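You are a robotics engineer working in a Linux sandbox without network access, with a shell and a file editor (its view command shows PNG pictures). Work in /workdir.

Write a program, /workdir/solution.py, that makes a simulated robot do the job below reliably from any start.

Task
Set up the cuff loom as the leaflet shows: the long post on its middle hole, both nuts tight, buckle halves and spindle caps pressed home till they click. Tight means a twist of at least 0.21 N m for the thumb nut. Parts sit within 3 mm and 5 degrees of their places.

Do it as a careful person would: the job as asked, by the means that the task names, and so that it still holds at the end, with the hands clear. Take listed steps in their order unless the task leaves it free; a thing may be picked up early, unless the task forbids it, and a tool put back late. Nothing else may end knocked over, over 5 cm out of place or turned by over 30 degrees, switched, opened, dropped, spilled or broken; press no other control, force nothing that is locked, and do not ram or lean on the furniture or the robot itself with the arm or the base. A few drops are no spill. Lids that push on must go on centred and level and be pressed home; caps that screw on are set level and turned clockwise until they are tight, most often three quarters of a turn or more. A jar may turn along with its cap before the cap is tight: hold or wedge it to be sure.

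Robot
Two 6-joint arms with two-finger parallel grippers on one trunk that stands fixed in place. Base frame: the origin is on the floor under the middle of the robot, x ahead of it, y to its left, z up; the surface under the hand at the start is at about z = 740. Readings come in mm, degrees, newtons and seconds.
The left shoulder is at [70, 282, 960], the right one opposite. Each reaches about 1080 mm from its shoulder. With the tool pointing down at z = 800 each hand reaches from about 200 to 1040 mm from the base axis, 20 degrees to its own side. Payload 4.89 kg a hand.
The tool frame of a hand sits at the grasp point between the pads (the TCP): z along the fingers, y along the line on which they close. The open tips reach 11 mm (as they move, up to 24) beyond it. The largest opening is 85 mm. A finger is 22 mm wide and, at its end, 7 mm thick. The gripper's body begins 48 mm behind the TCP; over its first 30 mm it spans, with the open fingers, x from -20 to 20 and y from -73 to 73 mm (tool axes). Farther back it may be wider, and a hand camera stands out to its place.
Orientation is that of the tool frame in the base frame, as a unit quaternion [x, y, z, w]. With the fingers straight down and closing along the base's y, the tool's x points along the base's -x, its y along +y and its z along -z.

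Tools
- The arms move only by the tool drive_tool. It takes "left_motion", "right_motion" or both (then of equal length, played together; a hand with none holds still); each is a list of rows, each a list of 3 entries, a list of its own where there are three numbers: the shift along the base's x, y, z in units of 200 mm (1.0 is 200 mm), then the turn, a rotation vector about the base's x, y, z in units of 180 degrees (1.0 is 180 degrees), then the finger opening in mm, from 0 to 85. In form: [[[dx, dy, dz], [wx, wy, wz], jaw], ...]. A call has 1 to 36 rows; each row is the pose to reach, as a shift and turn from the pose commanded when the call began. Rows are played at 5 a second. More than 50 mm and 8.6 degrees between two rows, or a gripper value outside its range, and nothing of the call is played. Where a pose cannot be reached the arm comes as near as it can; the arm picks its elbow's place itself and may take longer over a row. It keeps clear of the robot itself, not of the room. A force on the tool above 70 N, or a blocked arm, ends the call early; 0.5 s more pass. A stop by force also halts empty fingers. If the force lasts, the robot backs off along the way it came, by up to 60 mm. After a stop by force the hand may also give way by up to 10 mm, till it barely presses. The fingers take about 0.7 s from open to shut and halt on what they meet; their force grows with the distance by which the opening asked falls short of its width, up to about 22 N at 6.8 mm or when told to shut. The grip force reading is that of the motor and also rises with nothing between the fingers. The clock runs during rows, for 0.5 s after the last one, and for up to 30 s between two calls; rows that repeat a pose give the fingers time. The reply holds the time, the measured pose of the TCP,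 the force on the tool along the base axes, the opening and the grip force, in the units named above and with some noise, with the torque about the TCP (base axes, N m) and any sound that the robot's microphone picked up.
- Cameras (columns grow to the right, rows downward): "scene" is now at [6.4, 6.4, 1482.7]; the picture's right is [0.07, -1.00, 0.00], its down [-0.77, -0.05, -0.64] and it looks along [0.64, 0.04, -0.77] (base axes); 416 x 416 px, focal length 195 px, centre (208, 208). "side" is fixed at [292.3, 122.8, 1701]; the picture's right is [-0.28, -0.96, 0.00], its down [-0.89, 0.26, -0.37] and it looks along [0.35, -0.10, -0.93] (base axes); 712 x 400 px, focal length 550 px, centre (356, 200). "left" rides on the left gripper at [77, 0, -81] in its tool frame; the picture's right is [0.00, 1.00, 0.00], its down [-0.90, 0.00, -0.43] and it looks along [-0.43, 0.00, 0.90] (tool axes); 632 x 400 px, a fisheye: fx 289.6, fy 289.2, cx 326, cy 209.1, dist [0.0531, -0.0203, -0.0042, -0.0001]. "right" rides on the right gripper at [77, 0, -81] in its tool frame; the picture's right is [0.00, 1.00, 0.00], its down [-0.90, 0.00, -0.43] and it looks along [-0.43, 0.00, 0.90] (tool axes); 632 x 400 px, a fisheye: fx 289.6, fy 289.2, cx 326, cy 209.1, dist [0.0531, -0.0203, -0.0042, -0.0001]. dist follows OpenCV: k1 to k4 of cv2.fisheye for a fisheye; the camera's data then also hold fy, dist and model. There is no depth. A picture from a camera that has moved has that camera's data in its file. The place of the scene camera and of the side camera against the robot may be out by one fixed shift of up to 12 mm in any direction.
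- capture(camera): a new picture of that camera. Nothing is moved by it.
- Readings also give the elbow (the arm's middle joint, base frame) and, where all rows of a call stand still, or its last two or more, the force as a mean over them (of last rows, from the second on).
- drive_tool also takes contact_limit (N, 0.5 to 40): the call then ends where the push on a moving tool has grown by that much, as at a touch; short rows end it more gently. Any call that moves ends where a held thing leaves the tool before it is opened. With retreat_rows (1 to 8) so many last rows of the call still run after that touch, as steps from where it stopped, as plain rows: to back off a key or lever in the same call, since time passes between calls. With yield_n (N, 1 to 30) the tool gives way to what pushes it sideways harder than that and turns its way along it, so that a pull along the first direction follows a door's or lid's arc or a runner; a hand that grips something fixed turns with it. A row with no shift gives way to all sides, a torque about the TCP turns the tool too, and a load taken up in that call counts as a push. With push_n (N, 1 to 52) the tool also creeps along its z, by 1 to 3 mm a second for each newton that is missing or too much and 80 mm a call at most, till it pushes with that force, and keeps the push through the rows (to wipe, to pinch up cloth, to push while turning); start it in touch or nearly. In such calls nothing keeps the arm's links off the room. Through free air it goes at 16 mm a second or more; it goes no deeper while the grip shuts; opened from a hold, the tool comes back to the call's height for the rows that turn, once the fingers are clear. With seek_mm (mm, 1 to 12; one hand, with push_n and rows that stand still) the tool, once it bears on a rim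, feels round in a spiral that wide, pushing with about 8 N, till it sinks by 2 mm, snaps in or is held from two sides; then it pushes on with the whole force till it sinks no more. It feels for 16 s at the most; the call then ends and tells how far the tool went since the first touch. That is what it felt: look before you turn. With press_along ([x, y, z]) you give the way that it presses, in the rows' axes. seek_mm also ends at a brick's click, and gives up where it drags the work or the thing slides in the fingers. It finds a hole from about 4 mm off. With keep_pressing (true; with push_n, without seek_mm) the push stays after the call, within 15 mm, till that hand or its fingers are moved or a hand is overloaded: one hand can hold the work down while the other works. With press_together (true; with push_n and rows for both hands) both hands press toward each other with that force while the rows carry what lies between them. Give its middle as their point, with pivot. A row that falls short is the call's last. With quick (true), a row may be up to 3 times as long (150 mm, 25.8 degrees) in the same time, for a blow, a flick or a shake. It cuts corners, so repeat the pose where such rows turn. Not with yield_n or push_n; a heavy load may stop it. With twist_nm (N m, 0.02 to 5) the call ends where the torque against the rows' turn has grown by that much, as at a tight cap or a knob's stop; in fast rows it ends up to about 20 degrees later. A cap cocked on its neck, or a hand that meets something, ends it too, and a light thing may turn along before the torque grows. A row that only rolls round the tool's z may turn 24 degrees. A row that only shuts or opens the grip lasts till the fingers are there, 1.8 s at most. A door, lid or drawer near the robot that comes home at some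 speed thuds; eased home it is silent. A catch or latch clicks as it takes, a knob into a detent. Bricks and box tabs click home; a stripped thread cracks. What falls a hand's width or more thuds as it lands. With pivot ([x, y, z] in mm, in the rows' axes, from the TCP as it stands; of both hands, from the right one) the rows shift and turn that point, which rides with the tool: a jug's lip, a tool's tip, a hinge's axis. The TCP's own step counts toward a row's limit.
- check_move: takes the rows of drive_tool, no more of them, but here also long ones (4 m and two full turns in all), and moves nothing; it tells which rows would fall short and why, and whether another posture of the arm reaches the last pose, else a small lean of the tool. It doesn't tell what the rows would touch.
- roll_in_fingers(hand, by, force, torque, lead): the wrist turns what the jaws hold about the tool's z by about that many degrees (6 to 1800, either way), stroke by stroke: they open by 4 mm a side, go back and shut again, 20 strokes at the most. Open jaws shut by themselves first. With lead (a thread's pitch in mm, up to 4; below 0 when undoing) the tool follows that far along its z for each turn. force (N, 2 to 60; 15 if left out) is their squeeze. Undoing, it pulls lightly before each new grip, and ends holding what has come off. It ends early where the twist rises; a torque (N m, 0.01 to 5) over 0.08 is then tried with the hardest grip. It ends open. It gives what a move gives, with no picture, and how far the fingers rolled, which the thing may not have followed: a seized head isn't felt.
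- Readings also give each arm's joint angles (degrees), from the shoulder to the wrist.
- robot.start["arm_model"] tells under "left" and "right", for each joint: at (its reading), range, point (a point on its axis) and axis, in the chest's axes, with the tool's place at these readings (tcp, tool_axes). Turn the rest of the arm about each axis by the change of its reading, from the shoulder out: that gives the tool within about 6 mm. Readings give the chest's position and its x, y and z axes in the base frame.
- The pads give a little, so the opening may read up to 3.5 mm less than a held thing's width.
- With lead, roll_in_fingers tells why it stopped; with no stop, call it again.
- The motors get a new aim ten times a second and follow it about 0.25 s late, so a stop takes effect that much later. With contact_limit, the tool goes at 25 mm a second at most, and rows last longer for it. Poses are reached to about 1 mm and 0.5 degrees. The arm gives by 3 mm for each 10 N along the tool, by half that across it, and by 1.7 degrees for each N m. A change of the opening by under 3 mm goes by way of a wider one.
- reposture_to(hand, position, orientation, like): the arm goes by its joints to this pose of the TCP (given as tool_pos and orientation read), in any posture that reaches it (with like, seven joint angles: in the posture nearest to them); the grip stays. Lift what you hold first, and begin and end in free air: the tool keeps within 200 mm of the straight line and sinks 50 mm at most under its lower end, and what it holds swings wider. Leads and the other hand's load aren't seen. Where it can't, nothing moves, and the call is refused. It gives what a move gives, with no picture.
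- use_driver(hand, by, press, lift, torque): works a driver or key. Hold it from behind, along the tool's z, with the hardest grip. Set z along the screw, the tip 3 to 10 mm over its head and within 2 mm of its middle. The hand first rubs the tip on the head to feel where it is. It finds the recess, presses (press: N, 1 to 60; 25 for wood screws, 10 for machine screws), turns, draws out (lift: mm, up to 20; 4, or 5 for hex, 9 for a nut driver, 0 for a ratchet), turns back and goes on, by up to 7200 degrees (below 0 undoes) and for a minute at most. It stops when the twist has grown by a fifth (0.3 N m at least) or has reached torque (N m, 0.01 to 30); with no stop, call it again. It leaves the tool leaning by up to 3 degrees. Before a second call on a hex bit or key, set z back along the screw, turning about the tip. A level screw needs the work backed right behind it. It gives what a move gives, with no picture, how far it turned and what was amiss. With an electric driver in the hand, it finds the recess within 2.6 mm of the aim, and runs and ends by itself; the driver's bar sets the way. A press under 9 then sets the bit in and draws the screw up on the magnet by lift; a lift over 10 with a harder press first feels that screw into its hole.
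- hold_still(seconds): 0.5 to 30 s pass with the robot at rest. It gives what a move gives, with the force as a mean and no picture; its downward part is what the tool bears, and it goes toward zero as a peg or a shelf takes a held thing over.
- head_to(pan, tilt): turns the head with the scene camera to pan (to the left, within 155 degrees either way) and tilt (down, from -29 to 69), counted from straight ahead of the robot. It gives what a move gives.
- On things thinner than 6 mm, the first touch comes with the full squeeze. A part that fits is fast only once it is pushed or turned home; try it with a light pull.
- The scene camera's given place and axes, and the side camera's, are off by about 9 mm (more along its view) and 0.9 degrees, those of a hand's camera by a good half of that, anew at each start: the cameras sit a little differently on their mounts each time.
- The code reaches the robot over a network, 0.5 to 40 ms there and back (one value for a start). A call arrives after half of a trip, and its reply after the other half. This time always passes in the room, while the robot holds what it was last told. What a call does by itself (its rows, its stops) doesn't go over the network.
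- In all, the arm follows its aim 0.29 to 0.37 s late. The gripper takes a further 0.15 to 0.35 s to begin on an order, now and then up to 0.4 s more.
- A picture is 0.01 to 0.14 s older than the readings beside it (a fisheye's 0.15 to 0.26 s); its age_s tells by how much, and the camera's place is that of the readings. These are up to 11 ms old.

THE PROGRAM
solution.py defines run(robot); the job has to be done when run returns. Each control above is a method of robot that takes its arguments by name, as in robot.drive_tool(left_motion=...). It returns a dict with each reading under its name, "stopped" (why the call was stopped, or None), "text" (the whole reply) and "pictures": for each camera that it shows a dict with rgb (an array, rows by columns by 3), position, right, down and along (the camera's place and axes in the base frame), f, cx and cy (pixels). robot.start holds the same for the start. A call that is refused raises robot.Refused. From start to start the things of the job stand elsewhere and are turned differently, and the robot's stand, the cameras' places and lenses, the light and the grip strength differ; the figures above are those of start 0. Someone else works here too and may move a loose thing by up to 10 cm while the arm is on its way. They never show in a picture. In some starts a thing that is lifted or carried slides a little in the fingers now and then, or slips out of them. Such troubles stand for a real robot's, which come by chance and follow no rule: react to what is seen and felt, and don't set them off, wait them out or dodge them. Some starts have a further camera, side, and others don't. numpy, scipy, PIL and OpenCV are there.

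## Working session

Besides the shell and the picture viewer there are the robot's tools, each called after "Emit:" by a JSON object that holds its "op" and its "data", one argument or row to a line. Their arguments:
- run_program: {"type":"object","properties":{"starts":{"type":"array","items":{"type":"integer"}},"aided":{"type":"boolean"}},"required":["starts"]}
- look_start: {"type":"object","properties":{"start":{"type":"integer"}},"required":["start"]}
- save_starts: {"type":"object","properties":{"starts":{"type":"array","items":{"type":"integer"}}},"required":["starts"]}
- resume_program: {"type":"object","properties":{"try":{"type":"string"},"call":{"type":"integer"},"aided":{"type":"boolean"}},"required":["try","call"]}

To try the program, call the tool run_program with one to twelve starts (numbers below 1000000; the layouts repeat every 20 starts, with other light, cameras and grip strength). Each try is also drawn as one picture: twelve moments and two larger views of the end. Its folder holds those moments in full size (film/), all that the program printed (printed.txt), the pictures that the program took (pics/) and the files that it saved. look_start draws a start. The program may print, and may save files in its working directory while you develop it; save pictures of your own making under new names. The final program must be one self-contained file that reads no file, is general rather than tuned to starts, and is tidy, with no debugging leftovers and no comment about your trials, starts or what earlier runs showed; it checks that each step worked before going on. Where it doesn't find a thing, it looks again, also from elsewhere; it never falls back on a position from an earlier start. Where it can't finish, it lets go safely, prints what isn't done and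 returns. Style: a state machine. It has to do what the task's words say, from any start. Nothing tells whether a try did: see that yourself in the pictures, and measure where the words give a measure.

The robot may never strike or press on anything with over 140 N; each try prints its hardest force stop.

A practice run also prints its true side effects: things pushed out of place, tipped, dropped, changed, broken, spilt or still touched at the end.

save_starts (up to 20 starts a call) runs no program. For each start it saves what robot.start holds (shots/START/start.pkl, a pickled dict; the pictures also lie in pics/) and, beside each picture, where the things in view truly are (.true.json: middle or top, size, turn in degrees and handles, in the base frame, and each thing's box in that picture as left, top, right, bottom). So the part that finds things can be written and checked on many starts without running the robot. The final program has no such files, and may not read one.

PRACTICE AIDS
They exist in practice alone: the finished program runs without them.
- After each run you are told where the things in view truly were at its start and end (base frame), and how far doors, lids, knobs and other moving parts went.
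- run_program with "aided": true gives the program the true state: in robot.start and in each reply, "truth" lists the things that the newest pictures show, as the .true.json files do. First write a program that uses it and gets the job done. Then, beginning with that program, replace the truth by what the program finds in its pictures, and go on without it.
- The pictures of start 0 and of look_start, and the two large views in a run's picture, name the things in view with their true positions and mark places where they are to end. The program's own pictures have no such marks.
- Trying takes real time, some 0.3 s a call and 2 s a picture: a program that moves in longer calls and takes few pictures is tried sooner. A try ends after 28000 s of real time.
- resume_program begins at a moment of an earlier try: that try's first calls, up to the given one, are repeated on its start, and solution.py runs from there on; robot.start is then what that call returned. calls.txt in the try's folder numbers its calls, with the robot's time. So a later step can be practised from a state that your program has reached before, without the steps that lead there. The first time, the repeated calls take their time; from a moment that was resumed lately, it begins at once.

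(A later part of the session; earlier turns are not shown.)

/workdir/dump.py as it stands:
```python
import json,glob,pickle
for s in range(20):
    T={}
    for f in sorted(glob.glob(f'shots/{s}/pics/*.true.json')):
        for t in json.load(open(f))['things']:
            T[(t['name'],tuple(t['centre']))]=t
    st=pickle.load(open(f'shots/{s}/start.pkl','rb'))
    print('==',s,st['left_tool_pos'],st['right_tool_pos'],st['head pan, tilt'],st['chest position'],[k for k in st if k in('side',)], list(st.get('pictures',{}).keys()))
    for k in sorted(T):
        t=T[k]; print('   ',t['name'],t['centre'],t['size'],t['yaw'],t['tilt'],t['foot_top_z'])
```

Emit:
{"op": "look_start", "data": {
  "start": 17
}}

```text
time_s: 0.0
left_tool_pos: [678.3, 247.2, 1006.8]
left_orientation: [0.0, 1.0, 0.0, 0.0]
left_force: [0.5, 0.7, 1.3]
left_ft_torque: [0.0, 0.03, 0.0]
left_width: 85.3
left_finger_force: 0.1
left_joint angles: [3.6, 20.8, 0.0, 85.2, 106.1, 90.0, 3.6]
left_elbow: [208.7, 404.1, 1358.7]
right_tool_pos: [681.0, -362.3, 1015.6]
right_orientation: [-0.001, 1.0, -0.001, 0.001]
right_force: [0.6, 0.3, -0.2]
right_ft_torque: [-0.03, 0.0, -0.02]
right_width: 85.5
right_finger_force: 0.1
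right_joint angles: [-7.1, 18.0, 0.0, 87.8, 105.9, 90.1, -7.1]
right_elbow: [190.8, -431.3, 1363.8]
chest position: [-0.0, -0.1, 959.8]
chest axes: [[1.0, 0.0004, 0.0], [-0.0004, 1.0, 0.0], [0.0, 0.0, 1.0]]
head pan, tilt: [-3.0, 55.9]
pictures: runs/002_start17/pics/000_scene.png, runs/002_start17/pics/000_right.png, runs/002_start17/pics/000_left.png, runs/002_start17/pics/000_side.png
```

View /workdir/runs/002_start17/pics/000_side.png

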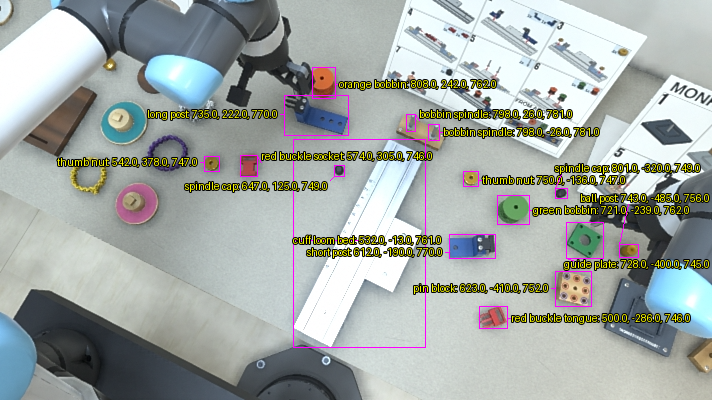

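```bash
cd /workdir; cat > solution.py <<'E'
import numpy as np, time, os, sys
from scipy.spatial.transform import Rotation as Rot

DOWN = Rot.from_quat([0,1,0,0])
class A:
    def __init__(s, robot):
        s.r=robot; s.last=robot.start
    def pose(s,h):
        return np.array(s.last[h+'_tool_pos'],float), Rot.from_quat(s.last[h+'_orientation'])
    def go(s,h,p,R,jaw=85):
        p0,R0=s.pose(h)
        d=np.array(p)-p0; w=(R*R0.inv()).as_rotvec(degrees=True)
        n=int(max(1,np.ceil(np.linalg.norm(d)/45),np.ceil(np.linalg.norm(w)/8)))
        rows=[[list(d*(i+1)/n/200),list(w*(i+1)/n/180),jaw] for i in range(n)]
        rows+= [rows[-1]]
        t=time.time()
        s.last=s.r.drive_tool(**{h+'_motion':rows})
        print('go',h,np.round(p),s.last[h+'_tool_pos'],s.last['stopped'],time.time()-t, [k for k in s.last if k in('pictures','scene','left','right','side')])
    def cap(s,c):
        t=time.time()
        o=s.r.capture(camera=c)
        print('cap',time.time()-t,list(o.keys()))
        return o
def tool(yaw=0,pitch=0):
    return Rot.from_euler('z',yaw,degrees=True)*Rot.from_euler('y',-pitch,degrees=True)*DOWN
def run(robot):
    print(os.getcwd(), os.cpu_count(), sys.version, list(robot.start.keys()), [m for m in dir(robot) if not m.startswith('_')])
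    print(robot.start.get('truth'))
    a=A(robot)
    a.go('right',[500,-400,1030],tool())
    print(a.last['text'])
    # leaflet
    a.go('left',[720,140,960],tool(0,35))
    a.cap('left')
    for y in (250,140,30):
        for z in (960,870):
            a.go('left',[790 if z>900 else 770,y,z],tool(0,40),85)
            a.cap('left')
    a.go('left',[700,140,1000],tool(0,0))
    a.go('left',[700,242,880],tool(0,0)); a.cap('left')
    a.go('left',[597,357,830],tool(0,0)); a.cap('left')
    a.go('left',[580,230,850],tool(0,0)); a.cap('left')
    a.go('left',[650,50,870],tool(0,0)); a.cap('left')
    a.go('left',[730,50,870],tool(0,0)); a.cap('left')
    a.go('left',[600,350,1000],tool(0,0))
    a.go('right',[668,-110,1000],tool(0,0))
    a.go('right',[668,-110,860],tool(0,0)); a.cap('right')
    a.go('right',[621,-269,830],tool(0,0)); a.cap('right')
    a.go('right',[493,-186,800],tool(0,0)); a.cap('right')
    a.go('right',[493,-186,1000],tool(0,0))
E
```

```text
(no output)
```

Emit:
{"op": "run_program", "data": {
  "starts": [0],
  "aided": true
}}

```text
start 0: the program ran to its end; ended at 36 s after 35 calls; force stops 0; side effects: none; picture: runs/003_start0/film.png
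truly, at the start (base frame, mm): cuff loom bed middle [604.0, 50.0, 761.0], turned -90.0 degrees; short post middle [668.0, -110.0, 770.0], turned 88.0 degrees; long post middle [702.0, 242.0, 770.0], turned -71.0 degrees; bobbin spindle middle [748.0, 76.0, 781.0], turned 90.0 degrees; orange bobbin middle [492.0, 344.0, 762.0], turned 26.0 degrees; bobbin spindle middle [748.0, 24.0, 781.0], turned 90.0 degrees; green bobbin middle [718.0, -253.0, 762.0], turned 0.0 degrees; red buckle tongue middle [621.0, -269.0, 746.0], turned 20.0 degrees; red buckle socket middle [597.0, 357.0, 746.0], turned -169.0 degrees; thumb nut middle [698.0, 382.0, 747.0], turned 90.0 degrees; thumb nut middle [748.0, -139.0, 747.0], turned 80.0 degrees; spindle cap middle [491.0, 232.0, 749.0], turned -36.0 degrees; spindle cap middle [493.0, -186.0, 749.0], turned -54.0 degrees; pin block middle [573.0, -360.0, 752.0], turned -78.0 degrees; guide plate middle [678.0, -350.0, 745.0], turned -98.0 degrees; white sample bracelet middle [594.0, 523.0, 749.0], turned -58.0 degrees
truly, at the end (base frame, mm): cuff loom bed middle [604.0, 50.0, 761.0], turned -90.0 degrees; short post middle [668.0, -110.0, 770.0], turned 88.0 degrees; long post middle [702.0, 242.0, 770.0], turned -71.0 degrees; bobbin spindle middle [748.0, 76.0, 781.0], turned 90.0 degrees; orange bobbin middle [492.0, 344.0, 762.0], turned 26.0 degrees; bobbin spindle middle [748.0, 24.0, 781.0], turned 90.0 degrees; green bobbin middle [718.0, -253.0, 762.0], turned 0.0 degrees; red buckle tongue middle [621.0, -269.0, 746.0], turned 20.0 degrees; red buckle socket middle [597.0, 357.0, 746.0], turned -169.0 degrees; thumb nut middle [698.0, 382.0, 747.0], turned 90.0 degrees; thumb nut middle [748.0, -139.0,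 747.0], turned 80.0 degrees; spindle cap middle [491.0, 232.0, 749.0], turned -36.0 degrees; spindle cap middle [493.0, -186.0, 749.0], turned -54.0 degrees; white sample bracelet middle [594.0, 523.0, 749.0], turned -58.0 degrees; pin block middle [573.0, -360.0, 752.0], turned -78.0 degrees; purple sample bracelet middle [472.0, 527.0, 749.0], turned 132.0 degrees
 [790 250 960] [789.4, 249.3, 959.2] None 1.0395541191101074 ['pictures']
cap 1.7057580947875977 ['stopped', 'text', 'taken', 'truth', 'pictures']
go left [770 250 870] [770.4, 250.1, 869.6] None 0.8311281204223633 ['pictures']
cap 1.5986785888671875 ['stopped', 'text', 'taken', 'truth', 'pictures']
go left [790 140 960] [789.3, 140.5, 960.2] None 0.9067988395690918 ['pictures']
cap 1.6973545551300049 ['stopped', 'text', 'taken', 'truth', 'pictures']
go left [770 140 870] [769.6, 140.2, 869.1] None 0.8567736148834229 ['pictures']
cap 1.6246833801269531 ['stopped', 'text', 'taken', 'truth', 'pictures']
go left [790  30 960] [791.1, 29.3, 960.2] None 0.9359934329986572 ['pictures']
cap 1.7419326305389404 ['stopped', 'text', 'taken', 'truth', 'pictures']
go left [770  30 870] [770.1, 29.3, 869.6] None 0.8494527339935303 ['pictures']
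cap 1.6198029518127441 ['stopped', 'text', 'taken', 'truth', 'pictures']
go left [ 700  140 1000] [700.2, 140.5, 1001.2] None 1.1458821296691895 ['pictures']
go left [700 242 880] [699.6, 241.1, 878.8] None 0.8815290927886963 ['pictures']
cap 1.896306037902832 ['stopped', 'text', 'taken', 'truth', 'pictures']
go left [597 357 830] [596.8, 357.4, 830.5] None 0.9282312393188477 ['pictures']
cap 1.745612621307373 ['stopped', 'text', 'taken', 'truth', 'pictures']
go left [580 230 850] [580.3, 230.6, 851.2] None 0.7705357074737549 ['pictures']
cap 1.6375353336334229 ['stopped', 'text', 'taken', 'truth', 'pictures']
go left [650  50 870] [650.1, 50.0, 869.8] None 0.9480047225952148 ['pictures']
cap 1.8283946514129639 ['stopped', 'text', 'taken', 'truth', 'pictures']
go left [730  50 870] [729.6, 49.9, 869.4] None 0.8327226638793945 ['pictures']
cap 1.6354477405548096 ['stopped', 'text', 'taken', 'truth', 'pictures']
go left [ 600  350 1000] [599.9, 349.8, 1000.2] None 1.4477972984313965 ['pictures']
go right [ 668 -110 1000] [668.8, -110.5, 1001.2] None 1.3540410995483398 ['pictures']
go right [ 668 -110  860] [668.2, -110.2, 859.8] None 1.3070952892303467 ['pictures']
cap 1.6821942329406738 ['stopped', 'text', 'taken', 'truth', 'pictures']
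go right [ 621 -269  830] [619.8, -269.0, 830.6] None 0.9390277862548828 ['pictures']
cap 1.656214714050293 ['stopped', 'text', 'taken', 'truth', 'pictures']
go right [ 493 -186  800] [492.7, -186.5, 798.5] None 0.9139606952667236 ['pictures']
cap 1.706791877746582 ['stopped', 'text', 'taken', 'truth', 'pictures']
go right [ 493 -186 1000] [492.2, -185.7, 1000.9] None 1.0034902095794678 ['pictures']
```

```bash
cd /workdir; ls runs/003_start0 runs/003_start0/*/ | head -80; head -c 2500 runs/003_start0/printed.txt | cut -c1-900; head -5 runs/003_start0/calls.txt; sed -n 3,30p runs/003_start0/printed.txt | cut -c1-200
```

```text
runs/003_start0:
calls.txt
film
film.png
pics
printed.txt
solution.py

runs/003_start0/film/:
00_0s.png
01_5s.png
02_5s.png
03_12s.png
04_17s.png
05_17s.png
06_22s.png
07_22s.png
08_29s.png
09_34s.png
10_34s.png
11_36s.png

runs/003_start0/pics/:
000_left.json
000_left.png
000_right.json
000_right.png
000_scene.json
000_scene.png
000_side.json
000_side.png
003_left.json
003_left.png
006_left.json
006_left.png
008_left.json
008_left.png
010_left.json
010_left.png
012_left.json
012_left.png
015_left.json
015_left.png
017_left.json
017_left.png
021_left.json
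021_left.png
023_left.json
023_left.png
025_left.json
025_left.png
028_left.json
028_left.png
030_left.json
030_left.png
035_right.json
035_right.png
037_right.json
037_right.png
040_right.json
040_right.png
/workdir/runs/003_start0 2 3.13.15 (main, Aug  5 2026, 12:25:43) [GCC 15.3.0] ['stopped', 'text', 'time_s', 'left_tool_pos', 'left_orientation', 'left_force', 'left_ft_torque', 'left_width', 'left_finger_force', 'left_joint angles', 'left_elbow', 'right_tool_pos', 'right_orientation', 'right_force', 'right_ft_torque', 'right_width', 'right_finger_force', 'right_joint angles', 'right_elbow', 'chest position', 'chest axes', 'head pan, tilt', 'truth', 'pictures', 'arm_model'] ['Refused', 'start']
[{'name': 'cuff loom bed', 'centre': [604.0, 50.0, 761.0], 'size': [440.0, 148.0, 42.0], 'yaw': -90.0, 'tilt': 0, 'foot_top_z': [740.0, 782.0]}, {'name': 'short post', 'centre': [668.0, -110.0, 770.0], 'size': [61.0, 40.0, 79.0], 'yaw': 88.0, 'tilt': 90, 'foot_top_z': [740.0, 801.0]}, {'name': 'long post', 'centre': [702.0, 242.0, 770.0], 'size': [61.0, 40.0, 131.0], 'yaw': -71.0, 'tilt': 90, 'foot_top_z': [740.0, 801.0]}, {'name': 'bobbin spindle', 'centre': [748.0, 76.0, 781.0], 'size': [18.0, 18.0, 75.0], 'yaw': 90.0, 'tilt': 0, 'foot_top_z': [744.0, 819.0]}, {'name': 'orange bobbin', 'centre': [492.0, 344.0, 762.0], 'size': [52.0, 52.0, 44.0], 'yaw': 26.0, 'tilt': 0, 'foot_top_z': [740.0, 784.0]}, {'name': 'bobbin spindle', 'centre': [748.0, 24.0, 781.0], 'size': [18.0, 18.0, 75.0], 'yaw': 90.0, 'tilt': 0, 'foot_top_z': [744.0, 819.0]}, {'name': 'green bobbin', 'centre': [718.0, -253
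1 1.8 s drive_tool
2 3.8 s drive_tool
3 3.9 s capture
4 5.3 s drive_tool
5 5.4 s capture
go right [ 500 -400 1030] [499.9, -399.8, 1029.4] None 1.1205053329467773 ['pictures']
time_s: 1.8
left_tool_pos: [589.9, 324.6, 1033.1]
left_orientation: [0.0, 1.0, 0.0, 0.0]
left_force: [0.0, 0.6, 0.3]
left_ft_torque: [0.01, -0.01, 0.01]
left_width: 85.2
left_finger_force: 0.1
left_joint angles: [-4.2, 6.0, 0.0, 99.9, 105.9, 90.0, -4.2]
left_elbow: [103.8, 414.4, 1380.2]
right_tool_pos: [499.9, -399.8, 1029.4]
right_orientation: [0.0, 1.0, 0.001, 0.0]
right_force: [0.6, 0.3, 0.1]
right_ft_torque: [-0.01, 0.0, 0.01]
right_width: 85.3
right_finger_force: 0.1
right_joint angles: [-15.1, -7.7, 0.0, 114.0, 106.3, 89.9, -15.1]
right_elbow: [9.2, -396.2, 1381.6]
right joints allow a turn about the tool's z of: [190.0, -160.0]
chest position: [0.2, 0.1, 959.9]
chest axes: [[1.0, -0.0001, 0.0], [0.0001, 1.0, 0.0], [0.0, 0.0, 1.0]]
head pan, tilt: [4.0, 50.2]
go left [720 140 960] [719.9, 140.9, 961.2] None 1.0530991554260254 ['pictures']
cap 1.9702644348144531 ['stopped', 'text', 'taken', 'truth', 'pictures']
go left [790 250 960] [789.4, 249.3, 959.2] None 1.0395541191101074 ['pictures']
cap 1.7057580947875977 ['stopped', 'text', 'taken', 'truth', 'pictures']
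go left [770 250 870] [770.4, 250.1, 869.6] None 0.8311281204223633 ['pictures']
cap 1.5986785888671875 ['stopped', 'text', 'taken', 'truth', 'pictures']
```

View /workdir/runs/003_start0/film.png

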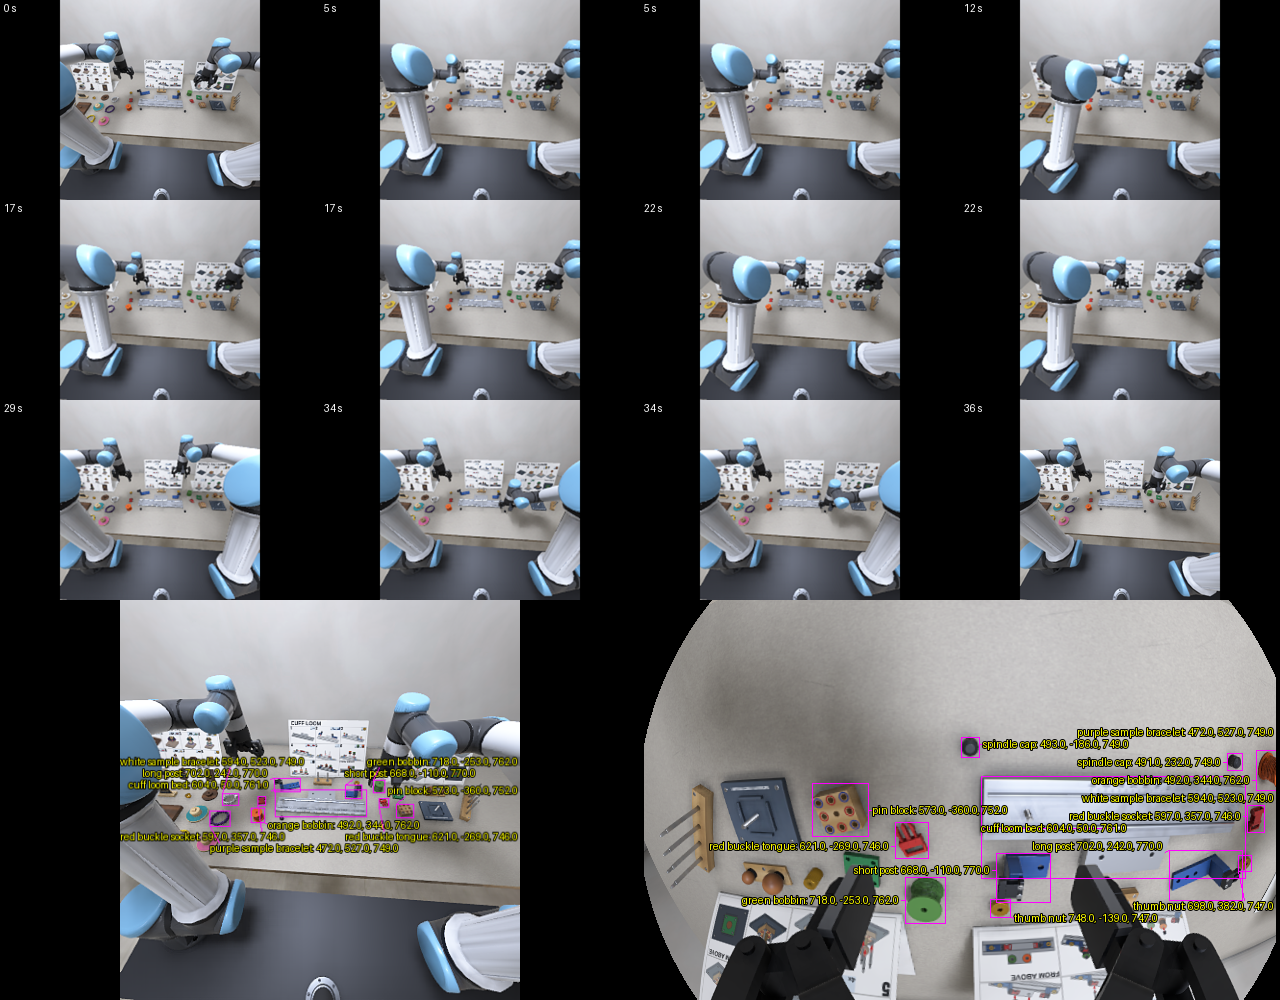

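```bash
cd /workdir; cat > mont.py <<'E'
import sys
from PIL import Image, ImageDraw
def mont(files,out,cols=2,scale=1.5,rot=True,crop=None):
    ims=[]
    for f in files:
        im=Image.open(f).convert('RGB')
        if crop: im=im.crop(crop)
        if rot: im=im.rotate(180)
        im=im.resize((int(im.width*scale),int(im.height*scale)),Image.LANCZOS)
        ImageDraw.Draw(im).text((4,4),f.split('/')[-1],fill=(255,255,0))
        ims.append(im)
    w=max(i.width for i in ims);h=max(i.height for i in ims)
    W=Image.new('RGB',(w*cols,h*((len(ims)+cols-1)//cols)))
    for k,im in enumerate(ims): W.paste(im,(w*(k%cols),h*(k//cols)))
    W.save(out)
if __name__=='__main__':
    import argparse
    p=argparse.ArgumentParser();p.add_argument('out');p.add_argument('files',nargs='+');p.add_argument('-c',type=int,default=2);p.add_argument('-s',type=float,default=1.5);p.add_argument('-r',type=int,default=0);p.add_argument('-k',default=None)
    a=p.parse_args()
    mont(a.files,a.out,a.c,a.s,a.r,tuple(map(int,a.k.split(','))) if a.k else None)
E
P=runs/003_start0/pics; python3 mont.py tmp/a.png $P/006_left.png $P/008_left.png $P/010_left.png $P/012_left.png $P/015_left.png $P/017_left.png -r 1 -s 1.5
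```

```text
(no output)
```

View /workdir/tmp/a.png

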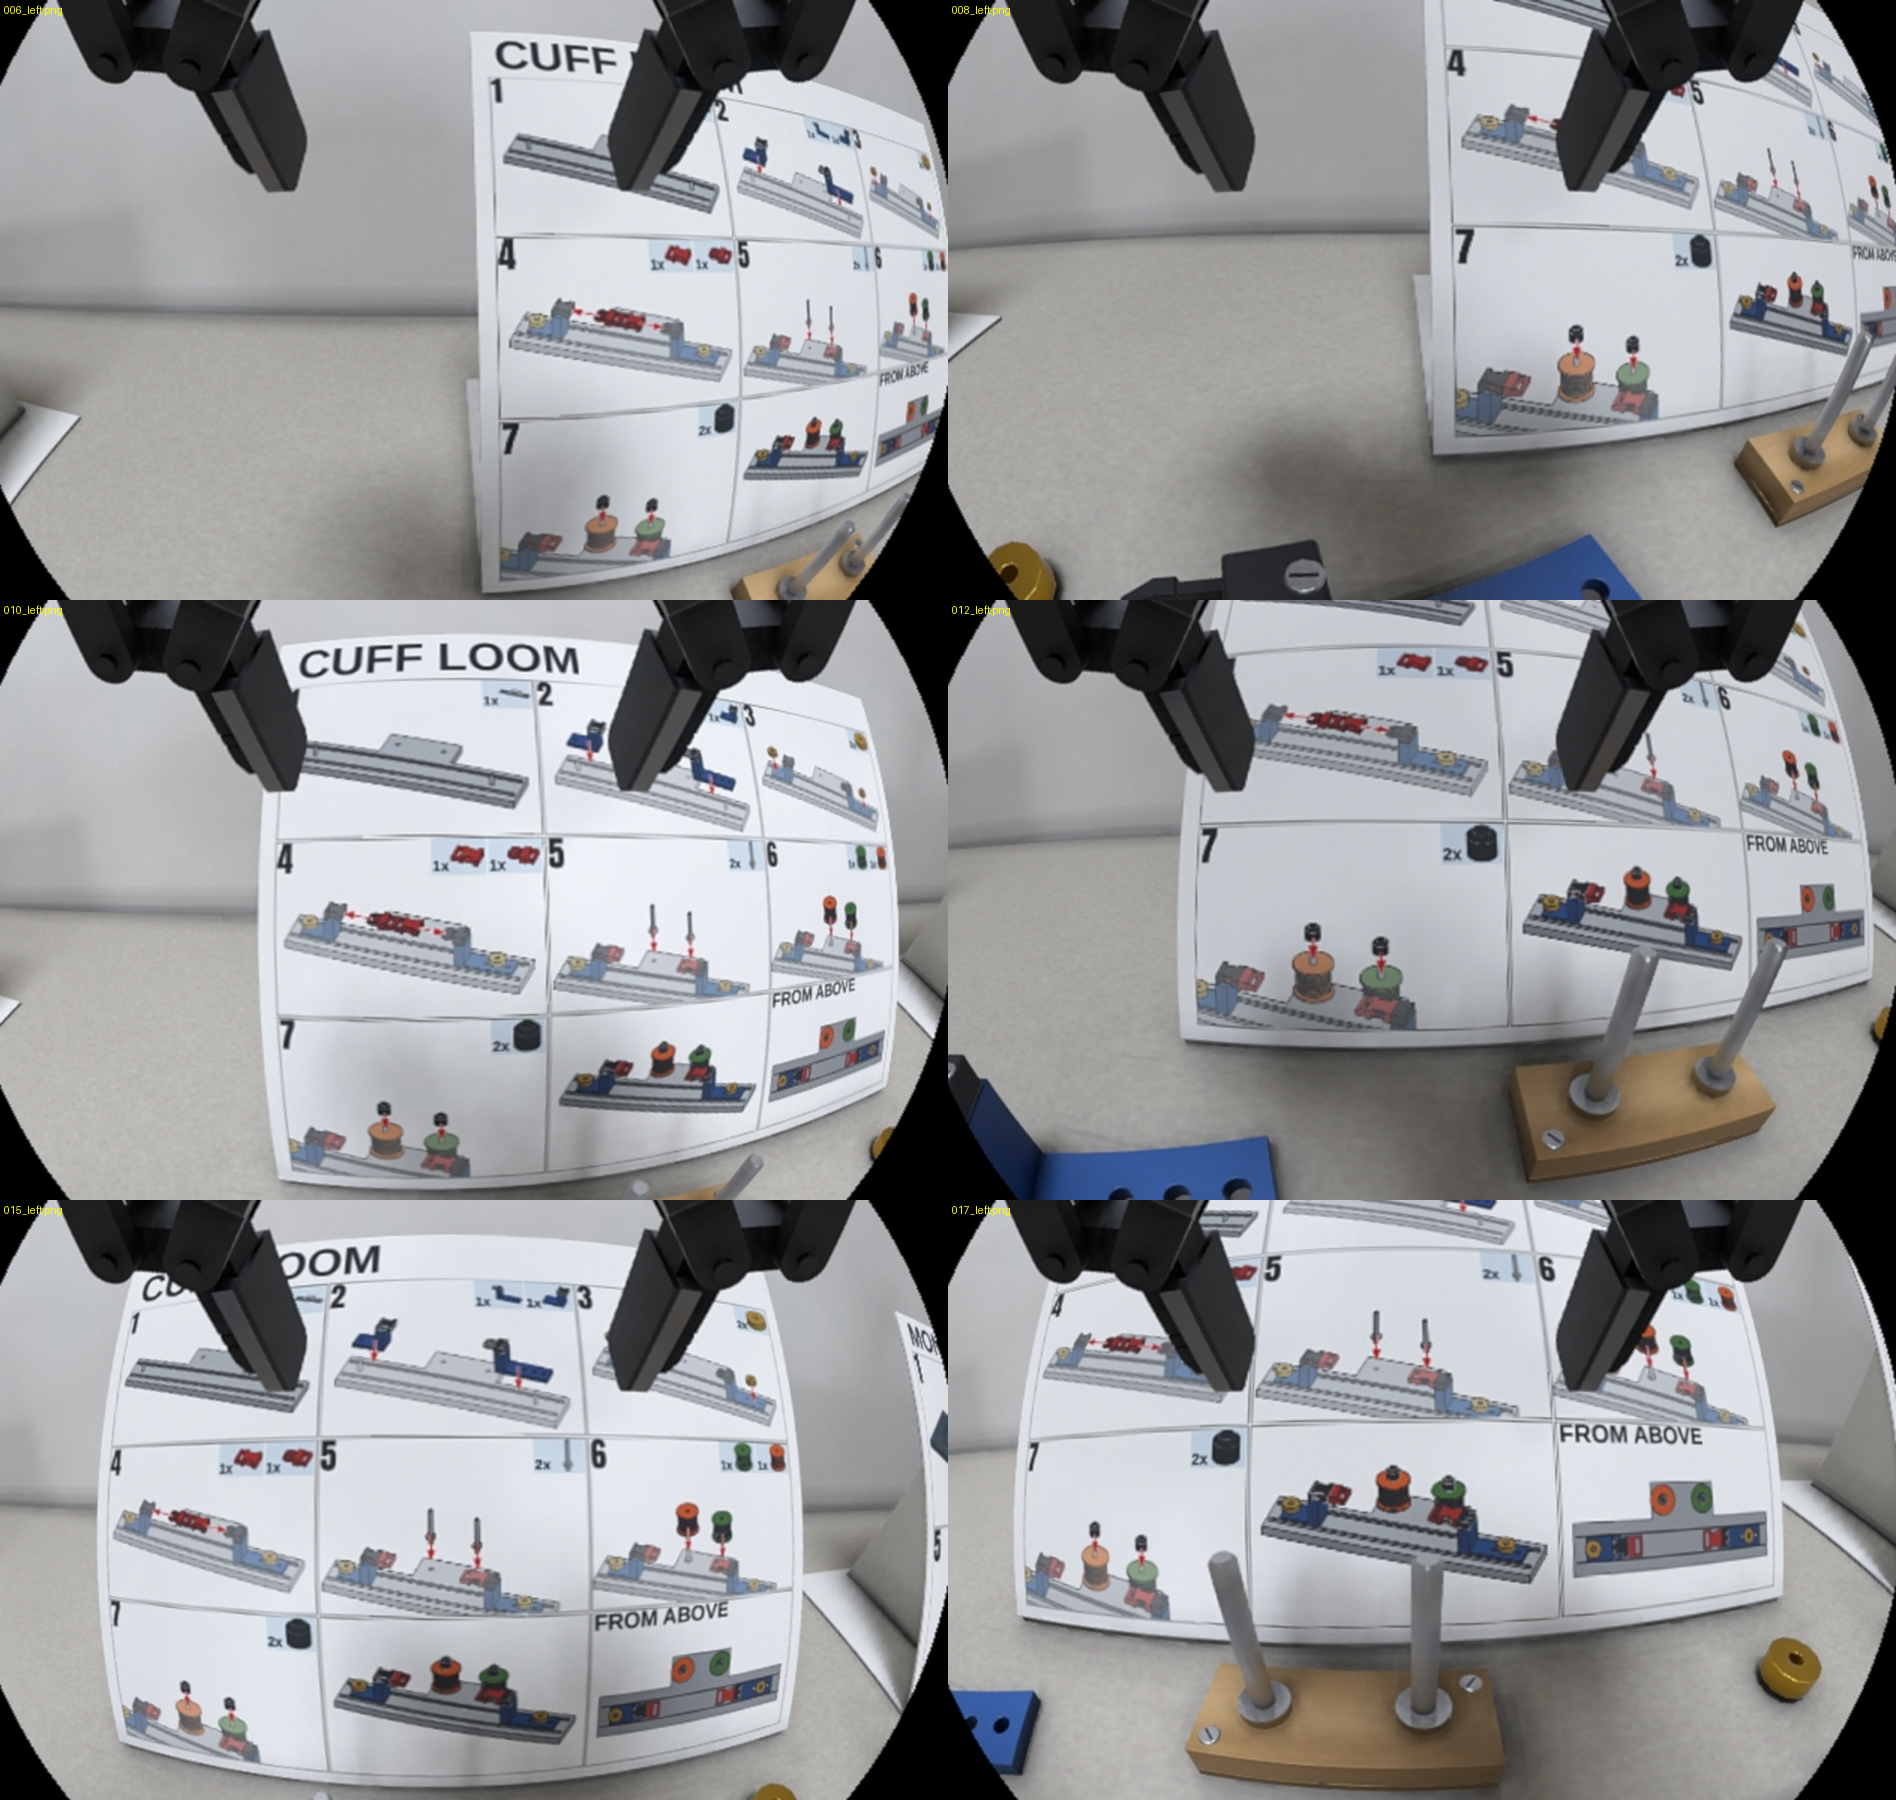

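```bash
cd /workdir; P=runs/003_start0/pics; python3 mont.py tmp/a.png $P/021_left.png $P/023_left.png $P/025_left.png $P/028_left.png $P/030_left.png $P/035_right.png $P/037_right.png $P/040_right.png -r 1 -s 1.5
```

```text
(no output)
```

View /workdir/tmp/a.png

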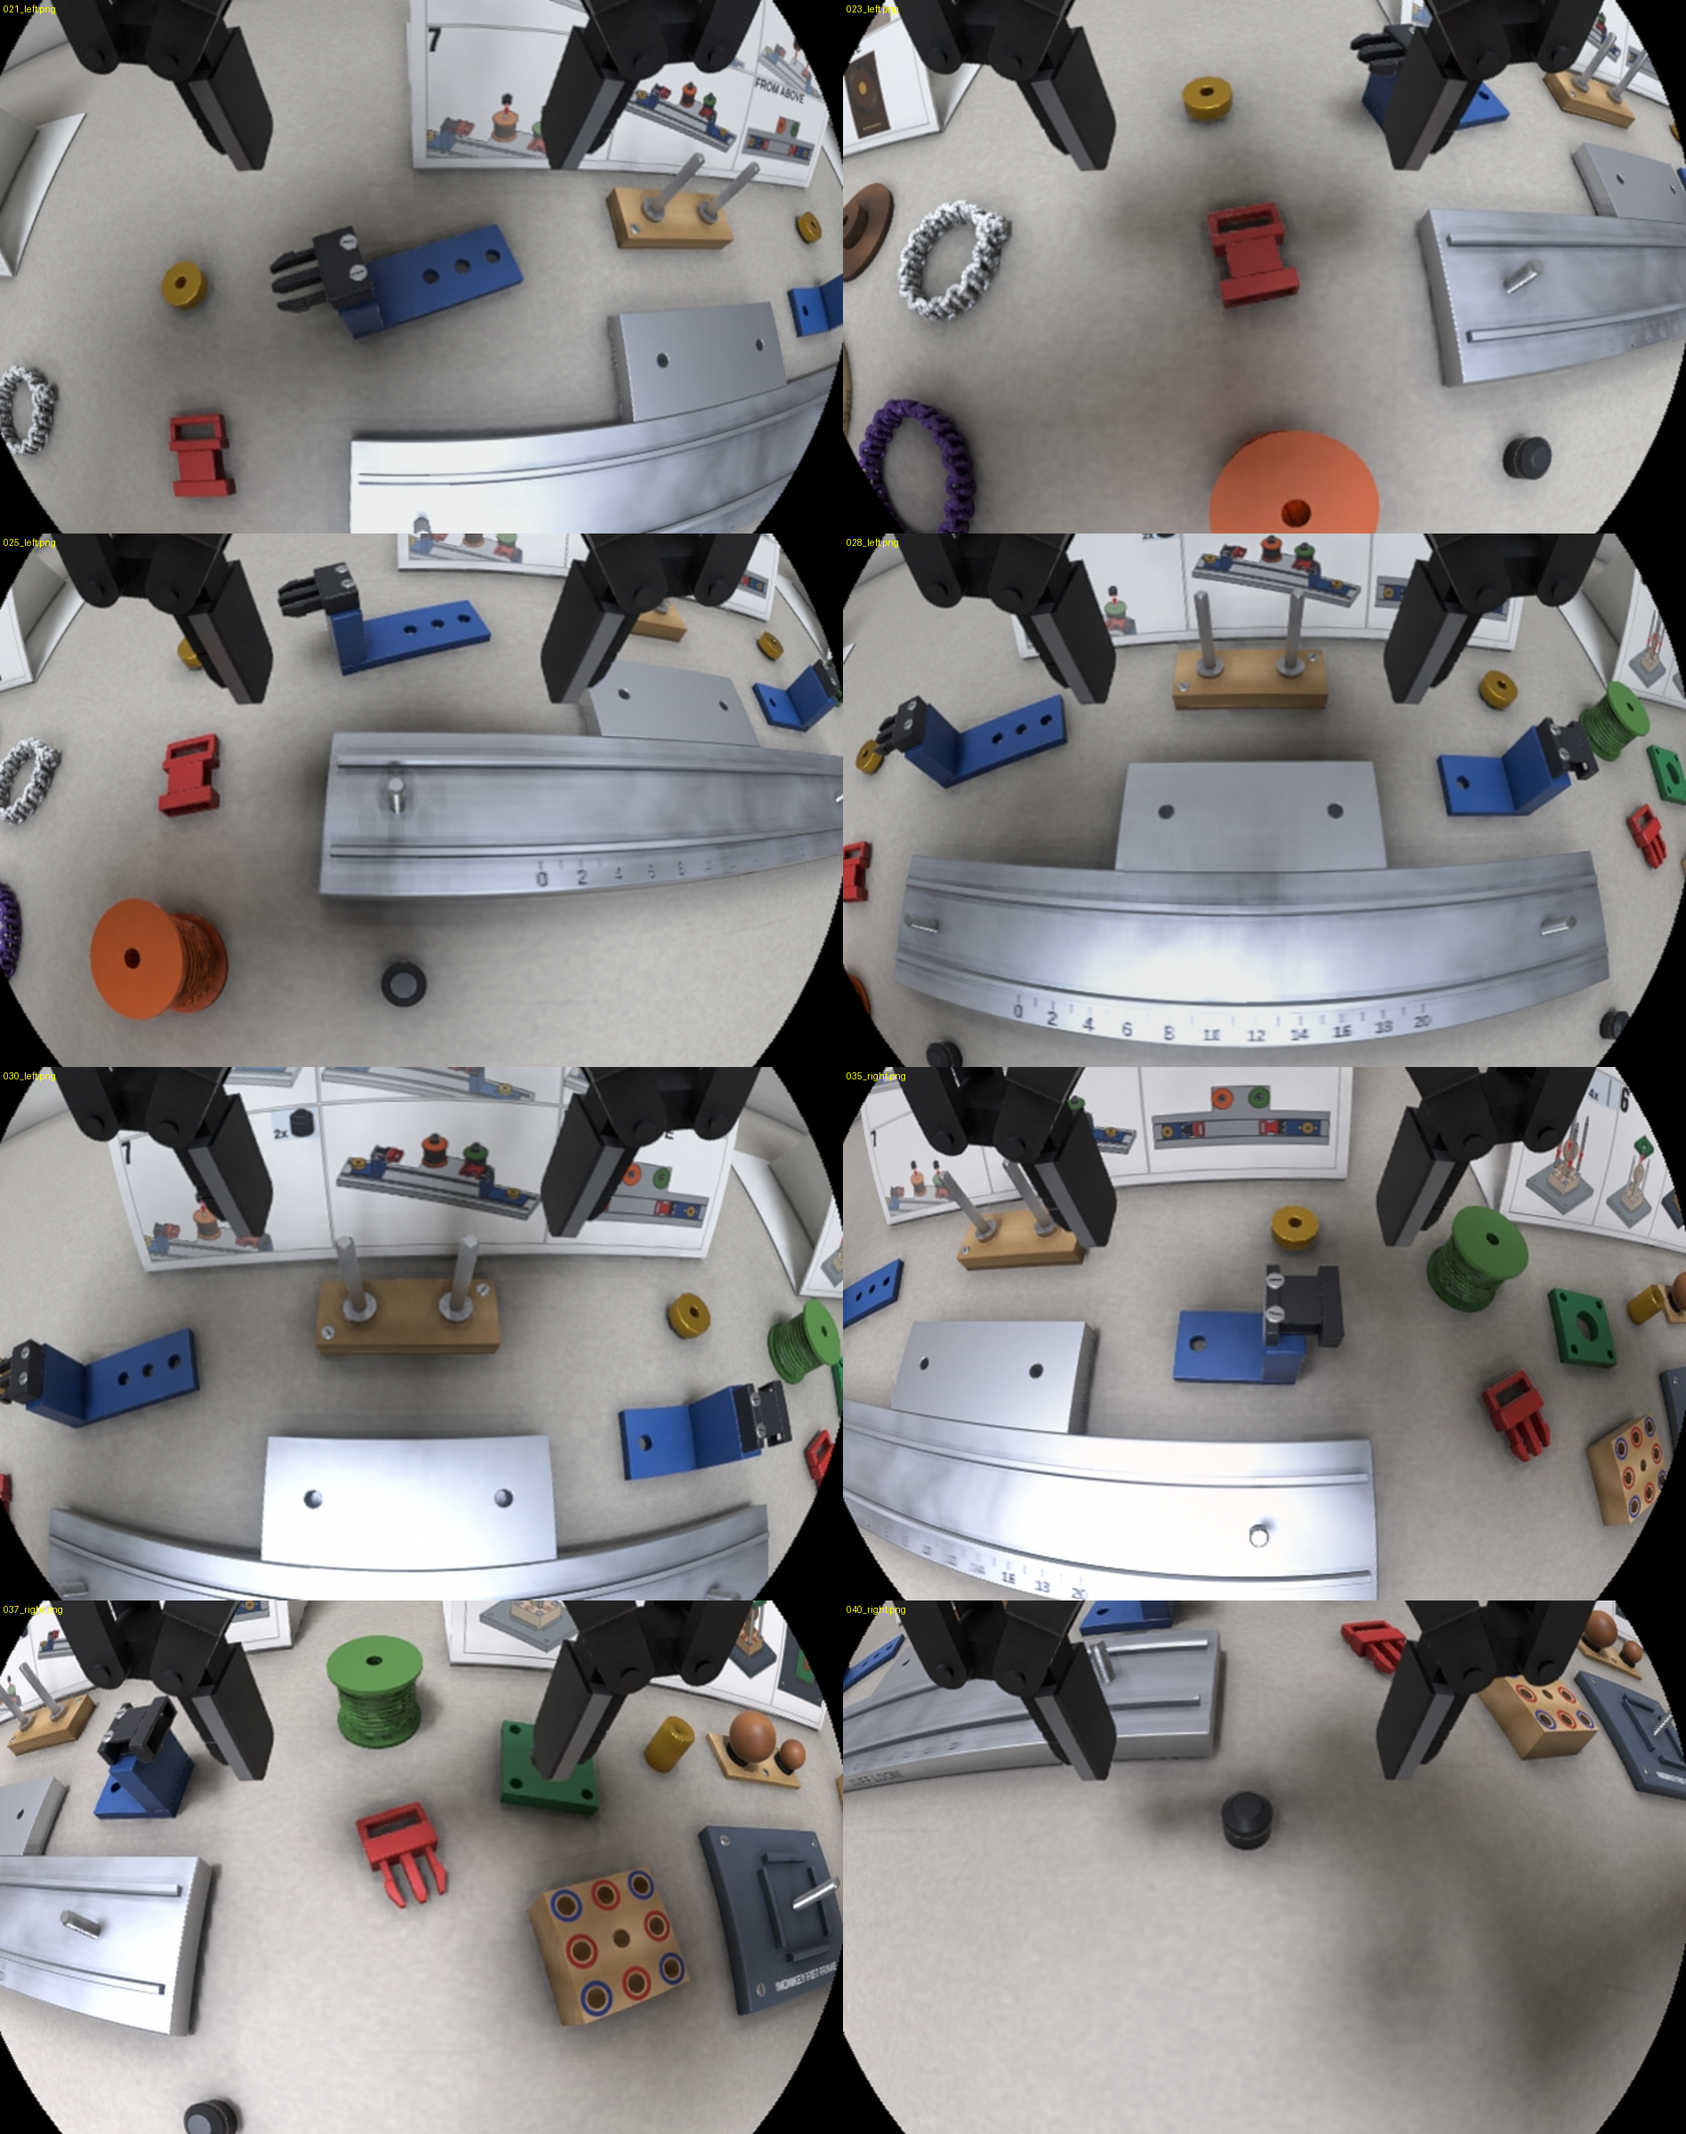

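```bash
cd /workdir
cat > devlib.py <<'E'
import numpy as np, time, os, sys, pickle
from scipy.spatial.transform import Rotation as Rot
DOWN = Rot.from_quat([0,1,0,0])
def tool(yaw=0,pitch=0,roll=0):
    return Rot.from_euler('z',yaw,degrees=True)*Rot.from_euler('y',-pitch,degrees=True)*Rot.from_euler('x',roll,degrees=True)*DOWN
class A:
    def __init__(s, robot):
        s.r=robot; s.last=robot.start; s.shots=[]; s.jaw={'left':85,'right':85}
    def pose(s,h):
        return np.array(s.last[h+'_tool_pos'],float), Rot.from_quat(s.last[h+'_orientation'])
    def go(s,h,p,R=None,jaw=None,hold=1,step=45,**kw):
        if jaw is None: jaw=s.jaw[h]
        s.jaw[h]=jaw
        p0,R0=s.pose(h)
        if R is None: R=R0
        d=np.array(p)-p0; w=(R*R0.inv()).as_rotvec(degrees=True)
        n=int(max(1,np.ceil(np.linalg.norm(d)/step),np.ceil(np.linalg.norm(w)/8)))
        rows=[[list(d*(i+1)/n/200),list(w*(i+1)/n/180),jaw] for i in range(n)]
        rows+= [rows[-1]]*hold
        s.last=s.r.drive_tool(**{h+'_motion':rows},**kw)
        s.show(h,'go %s'%np.round(p,1))
    def rel(s,h,d,w=(0,0,0),jaw=None,hold=1,n=1,**kw):
        if jaw is None: jaw=s.jaw[h]
        s.jaw[h]=jaw
        rows=[[list(np.array(d)*(i+1)/n/200),list(np.array(w)*(i+1)/n/180),jaw] for i in range(n)]
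        rows+= [rows[-1]]*hold
        s.last=s.r.drive_tool(**{h+'_motion':rows},**kw)
        s.show(h,'rel %s'%np.round(d,1))
    def show(s,h,tag=''):
        L=s.last
        print(tag,h,L[h+'_tool_pos'],L[h+'_orientation'],'F',L[h+'_force'],'T',L[h+'_ft_torque'],'w',L[h+'_width'],L[h+'_finger_force'],L['stopped'] or '')
        std=('time_s','left_','right_','chest','head pan','left joints','right joints')
        for l in L['text'].split('\n'):
            if not l.startswith(std): print('     >',l)
    def cap(s,c,tag=''):
        o=s.r.capture(camera=c)
        s.shots.append(dict(tag=tag,cam=c,pic=o['pictures'][c],read={k:v for k,v in s.last.items() if k not in('pictures','truth','arm_model')},truth=o.get('truth')))
        print('cap',len(s.shots)-1,tag)
        return o
    def save(s):
        pickle.dump(s.shots,open('shots.pkl','wb'))
    def view(s,h,target,yaw,pitch,dist,up=12,roll=0,tag=''):
        R=tool(yaw,pitch,roll)
        a=np.radians(-25.4+up)
        ray=np.array([np.sin(a),0,np.cos(a)])
        p=np.array(target)-R.apply(np.array([77,0,-81])+dist*ray)
        return p,R
E
cat > solution.py <<'E'
import sys; sys.path.insert(0,'/workdir')
from devlib import *
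def run(robot):
    a=A(robot)
    a.go('right',[500,-450,1030],tool())
    # calibration set, left
    for yaw,pitch,roll,d in [(0,0,0,300),(45,0,0,280),(90,0,0,260),(0,-20,0,260),(-45,0,0,260),(-90,0,0,260),(-135,0,0,260),(0,20,0,260),(0,0,20,260),(0,0,-20,260)]:
        p,R=a.view('left',[600,380,745],yaw,pitch,d,up=8,roll=roll)
        a.go('left',p,R); o=a.cap('left','cal')
    print(o['text'],o['taken'],{k:v for k,v in o['pictures']['left'].items() if k!='rgb'})
    a.go('left',[420,100,900],tool())
    for j in (85,60,40,20,0):
        a.rel('left',[0,0,0],jaw=j,hold=3); a.cap('left','jaw%d'%j)
    a.rel('left',[0,0,0],jaw=85,hold=3)
    for i in range(4):
        a.go('left',[420,100,900],tool())
    for i in range(4):
        a.rel('left',[0.3,0,0])
    for i in range(4):
        a.rel('left',[0,-0.3,0])
    for i in range(3):
        a.rel('left',[0,0,0])
    def views(h,tag,t,L,zmin=815):
        for yaw,pitch,d in L:
            p,R=a.view(h,t,yaw,pitch,d,up=14)
            while p[2]<zmin:
                d+=3; p,R=a.view(h,t,yaw,pitch,d,up=14)
            p0,_=a.pose(h)
            a.go(h,[p0[0],p0[1],max(p0[2],870)])
            a.go(h,[p[0],p[1],max(p[2],870)],R)
            a.go(h,p,R); a.cap(h,tag)
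    views('left','long',[702,242,775],[(19,-12,110),(19,30,110),(19,55,130),(-71,-12,110),(-71,30,110),(-71,55,120),(-26,30,110),(64,30,110),(109,30,110)],zmin=828)
    views('left','socket',[597,357,748],[(11,-12,90),(11,30,90),(11,50,90),(-79,-12,90),(-79,40,90),(101,40,90)],zmin=785)
    views('left','nut',[698,382,748],[(0,-12,90),(0,40,90),(-60,30,90)],zmin=785)
    views('left','cap',[491,232,750],[(0,-12,90),(0,35,90),(60,30,90)],zmin=795)
    views('left','orange',[492,344,765],[(0,-12,90),(0,35,90),(60,45,90)],zmin=810)
    views('left','studL',[574,230,765],[(0,-12,90),(0,35,90),(-90,35,90),(90,35,90)],zmin=810)
    views('left','tab',[645,50,755],[(0,-12,90),(0,35,90),(-60,25,90),(60,25,90)],zmin=840)
    views('left','spindle',[748,50,780],[(0,-12,90),(0,25,90),(0,50,90),(-60,25,90)],zmin=845)
    views('left','studR',[574,-130,765],[(0,-12,90),(0,35,90),(-90,35,90)],zmin=825)
    views('left','short',[668,-110,775],[(0,-12,110),(0,30,110),(0,55,120),(-90,-12,110),(-90,35,110),(-45,30,110),(45,30,110),(90,30,110)],zmin=828)
    a.go('left',[668,-110,900])
    a.go('right',[450,-650,1030],tool())
    views('left','tongue',[621,-269,748],[(20,-12,90),(20,30,90),(20,50,90),(-70,-12,90),(-70,40,90)],zmin=805)
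    a.go('left',[621,-200,950],tool())
    a.save()
E
```

```text
(no output)
```

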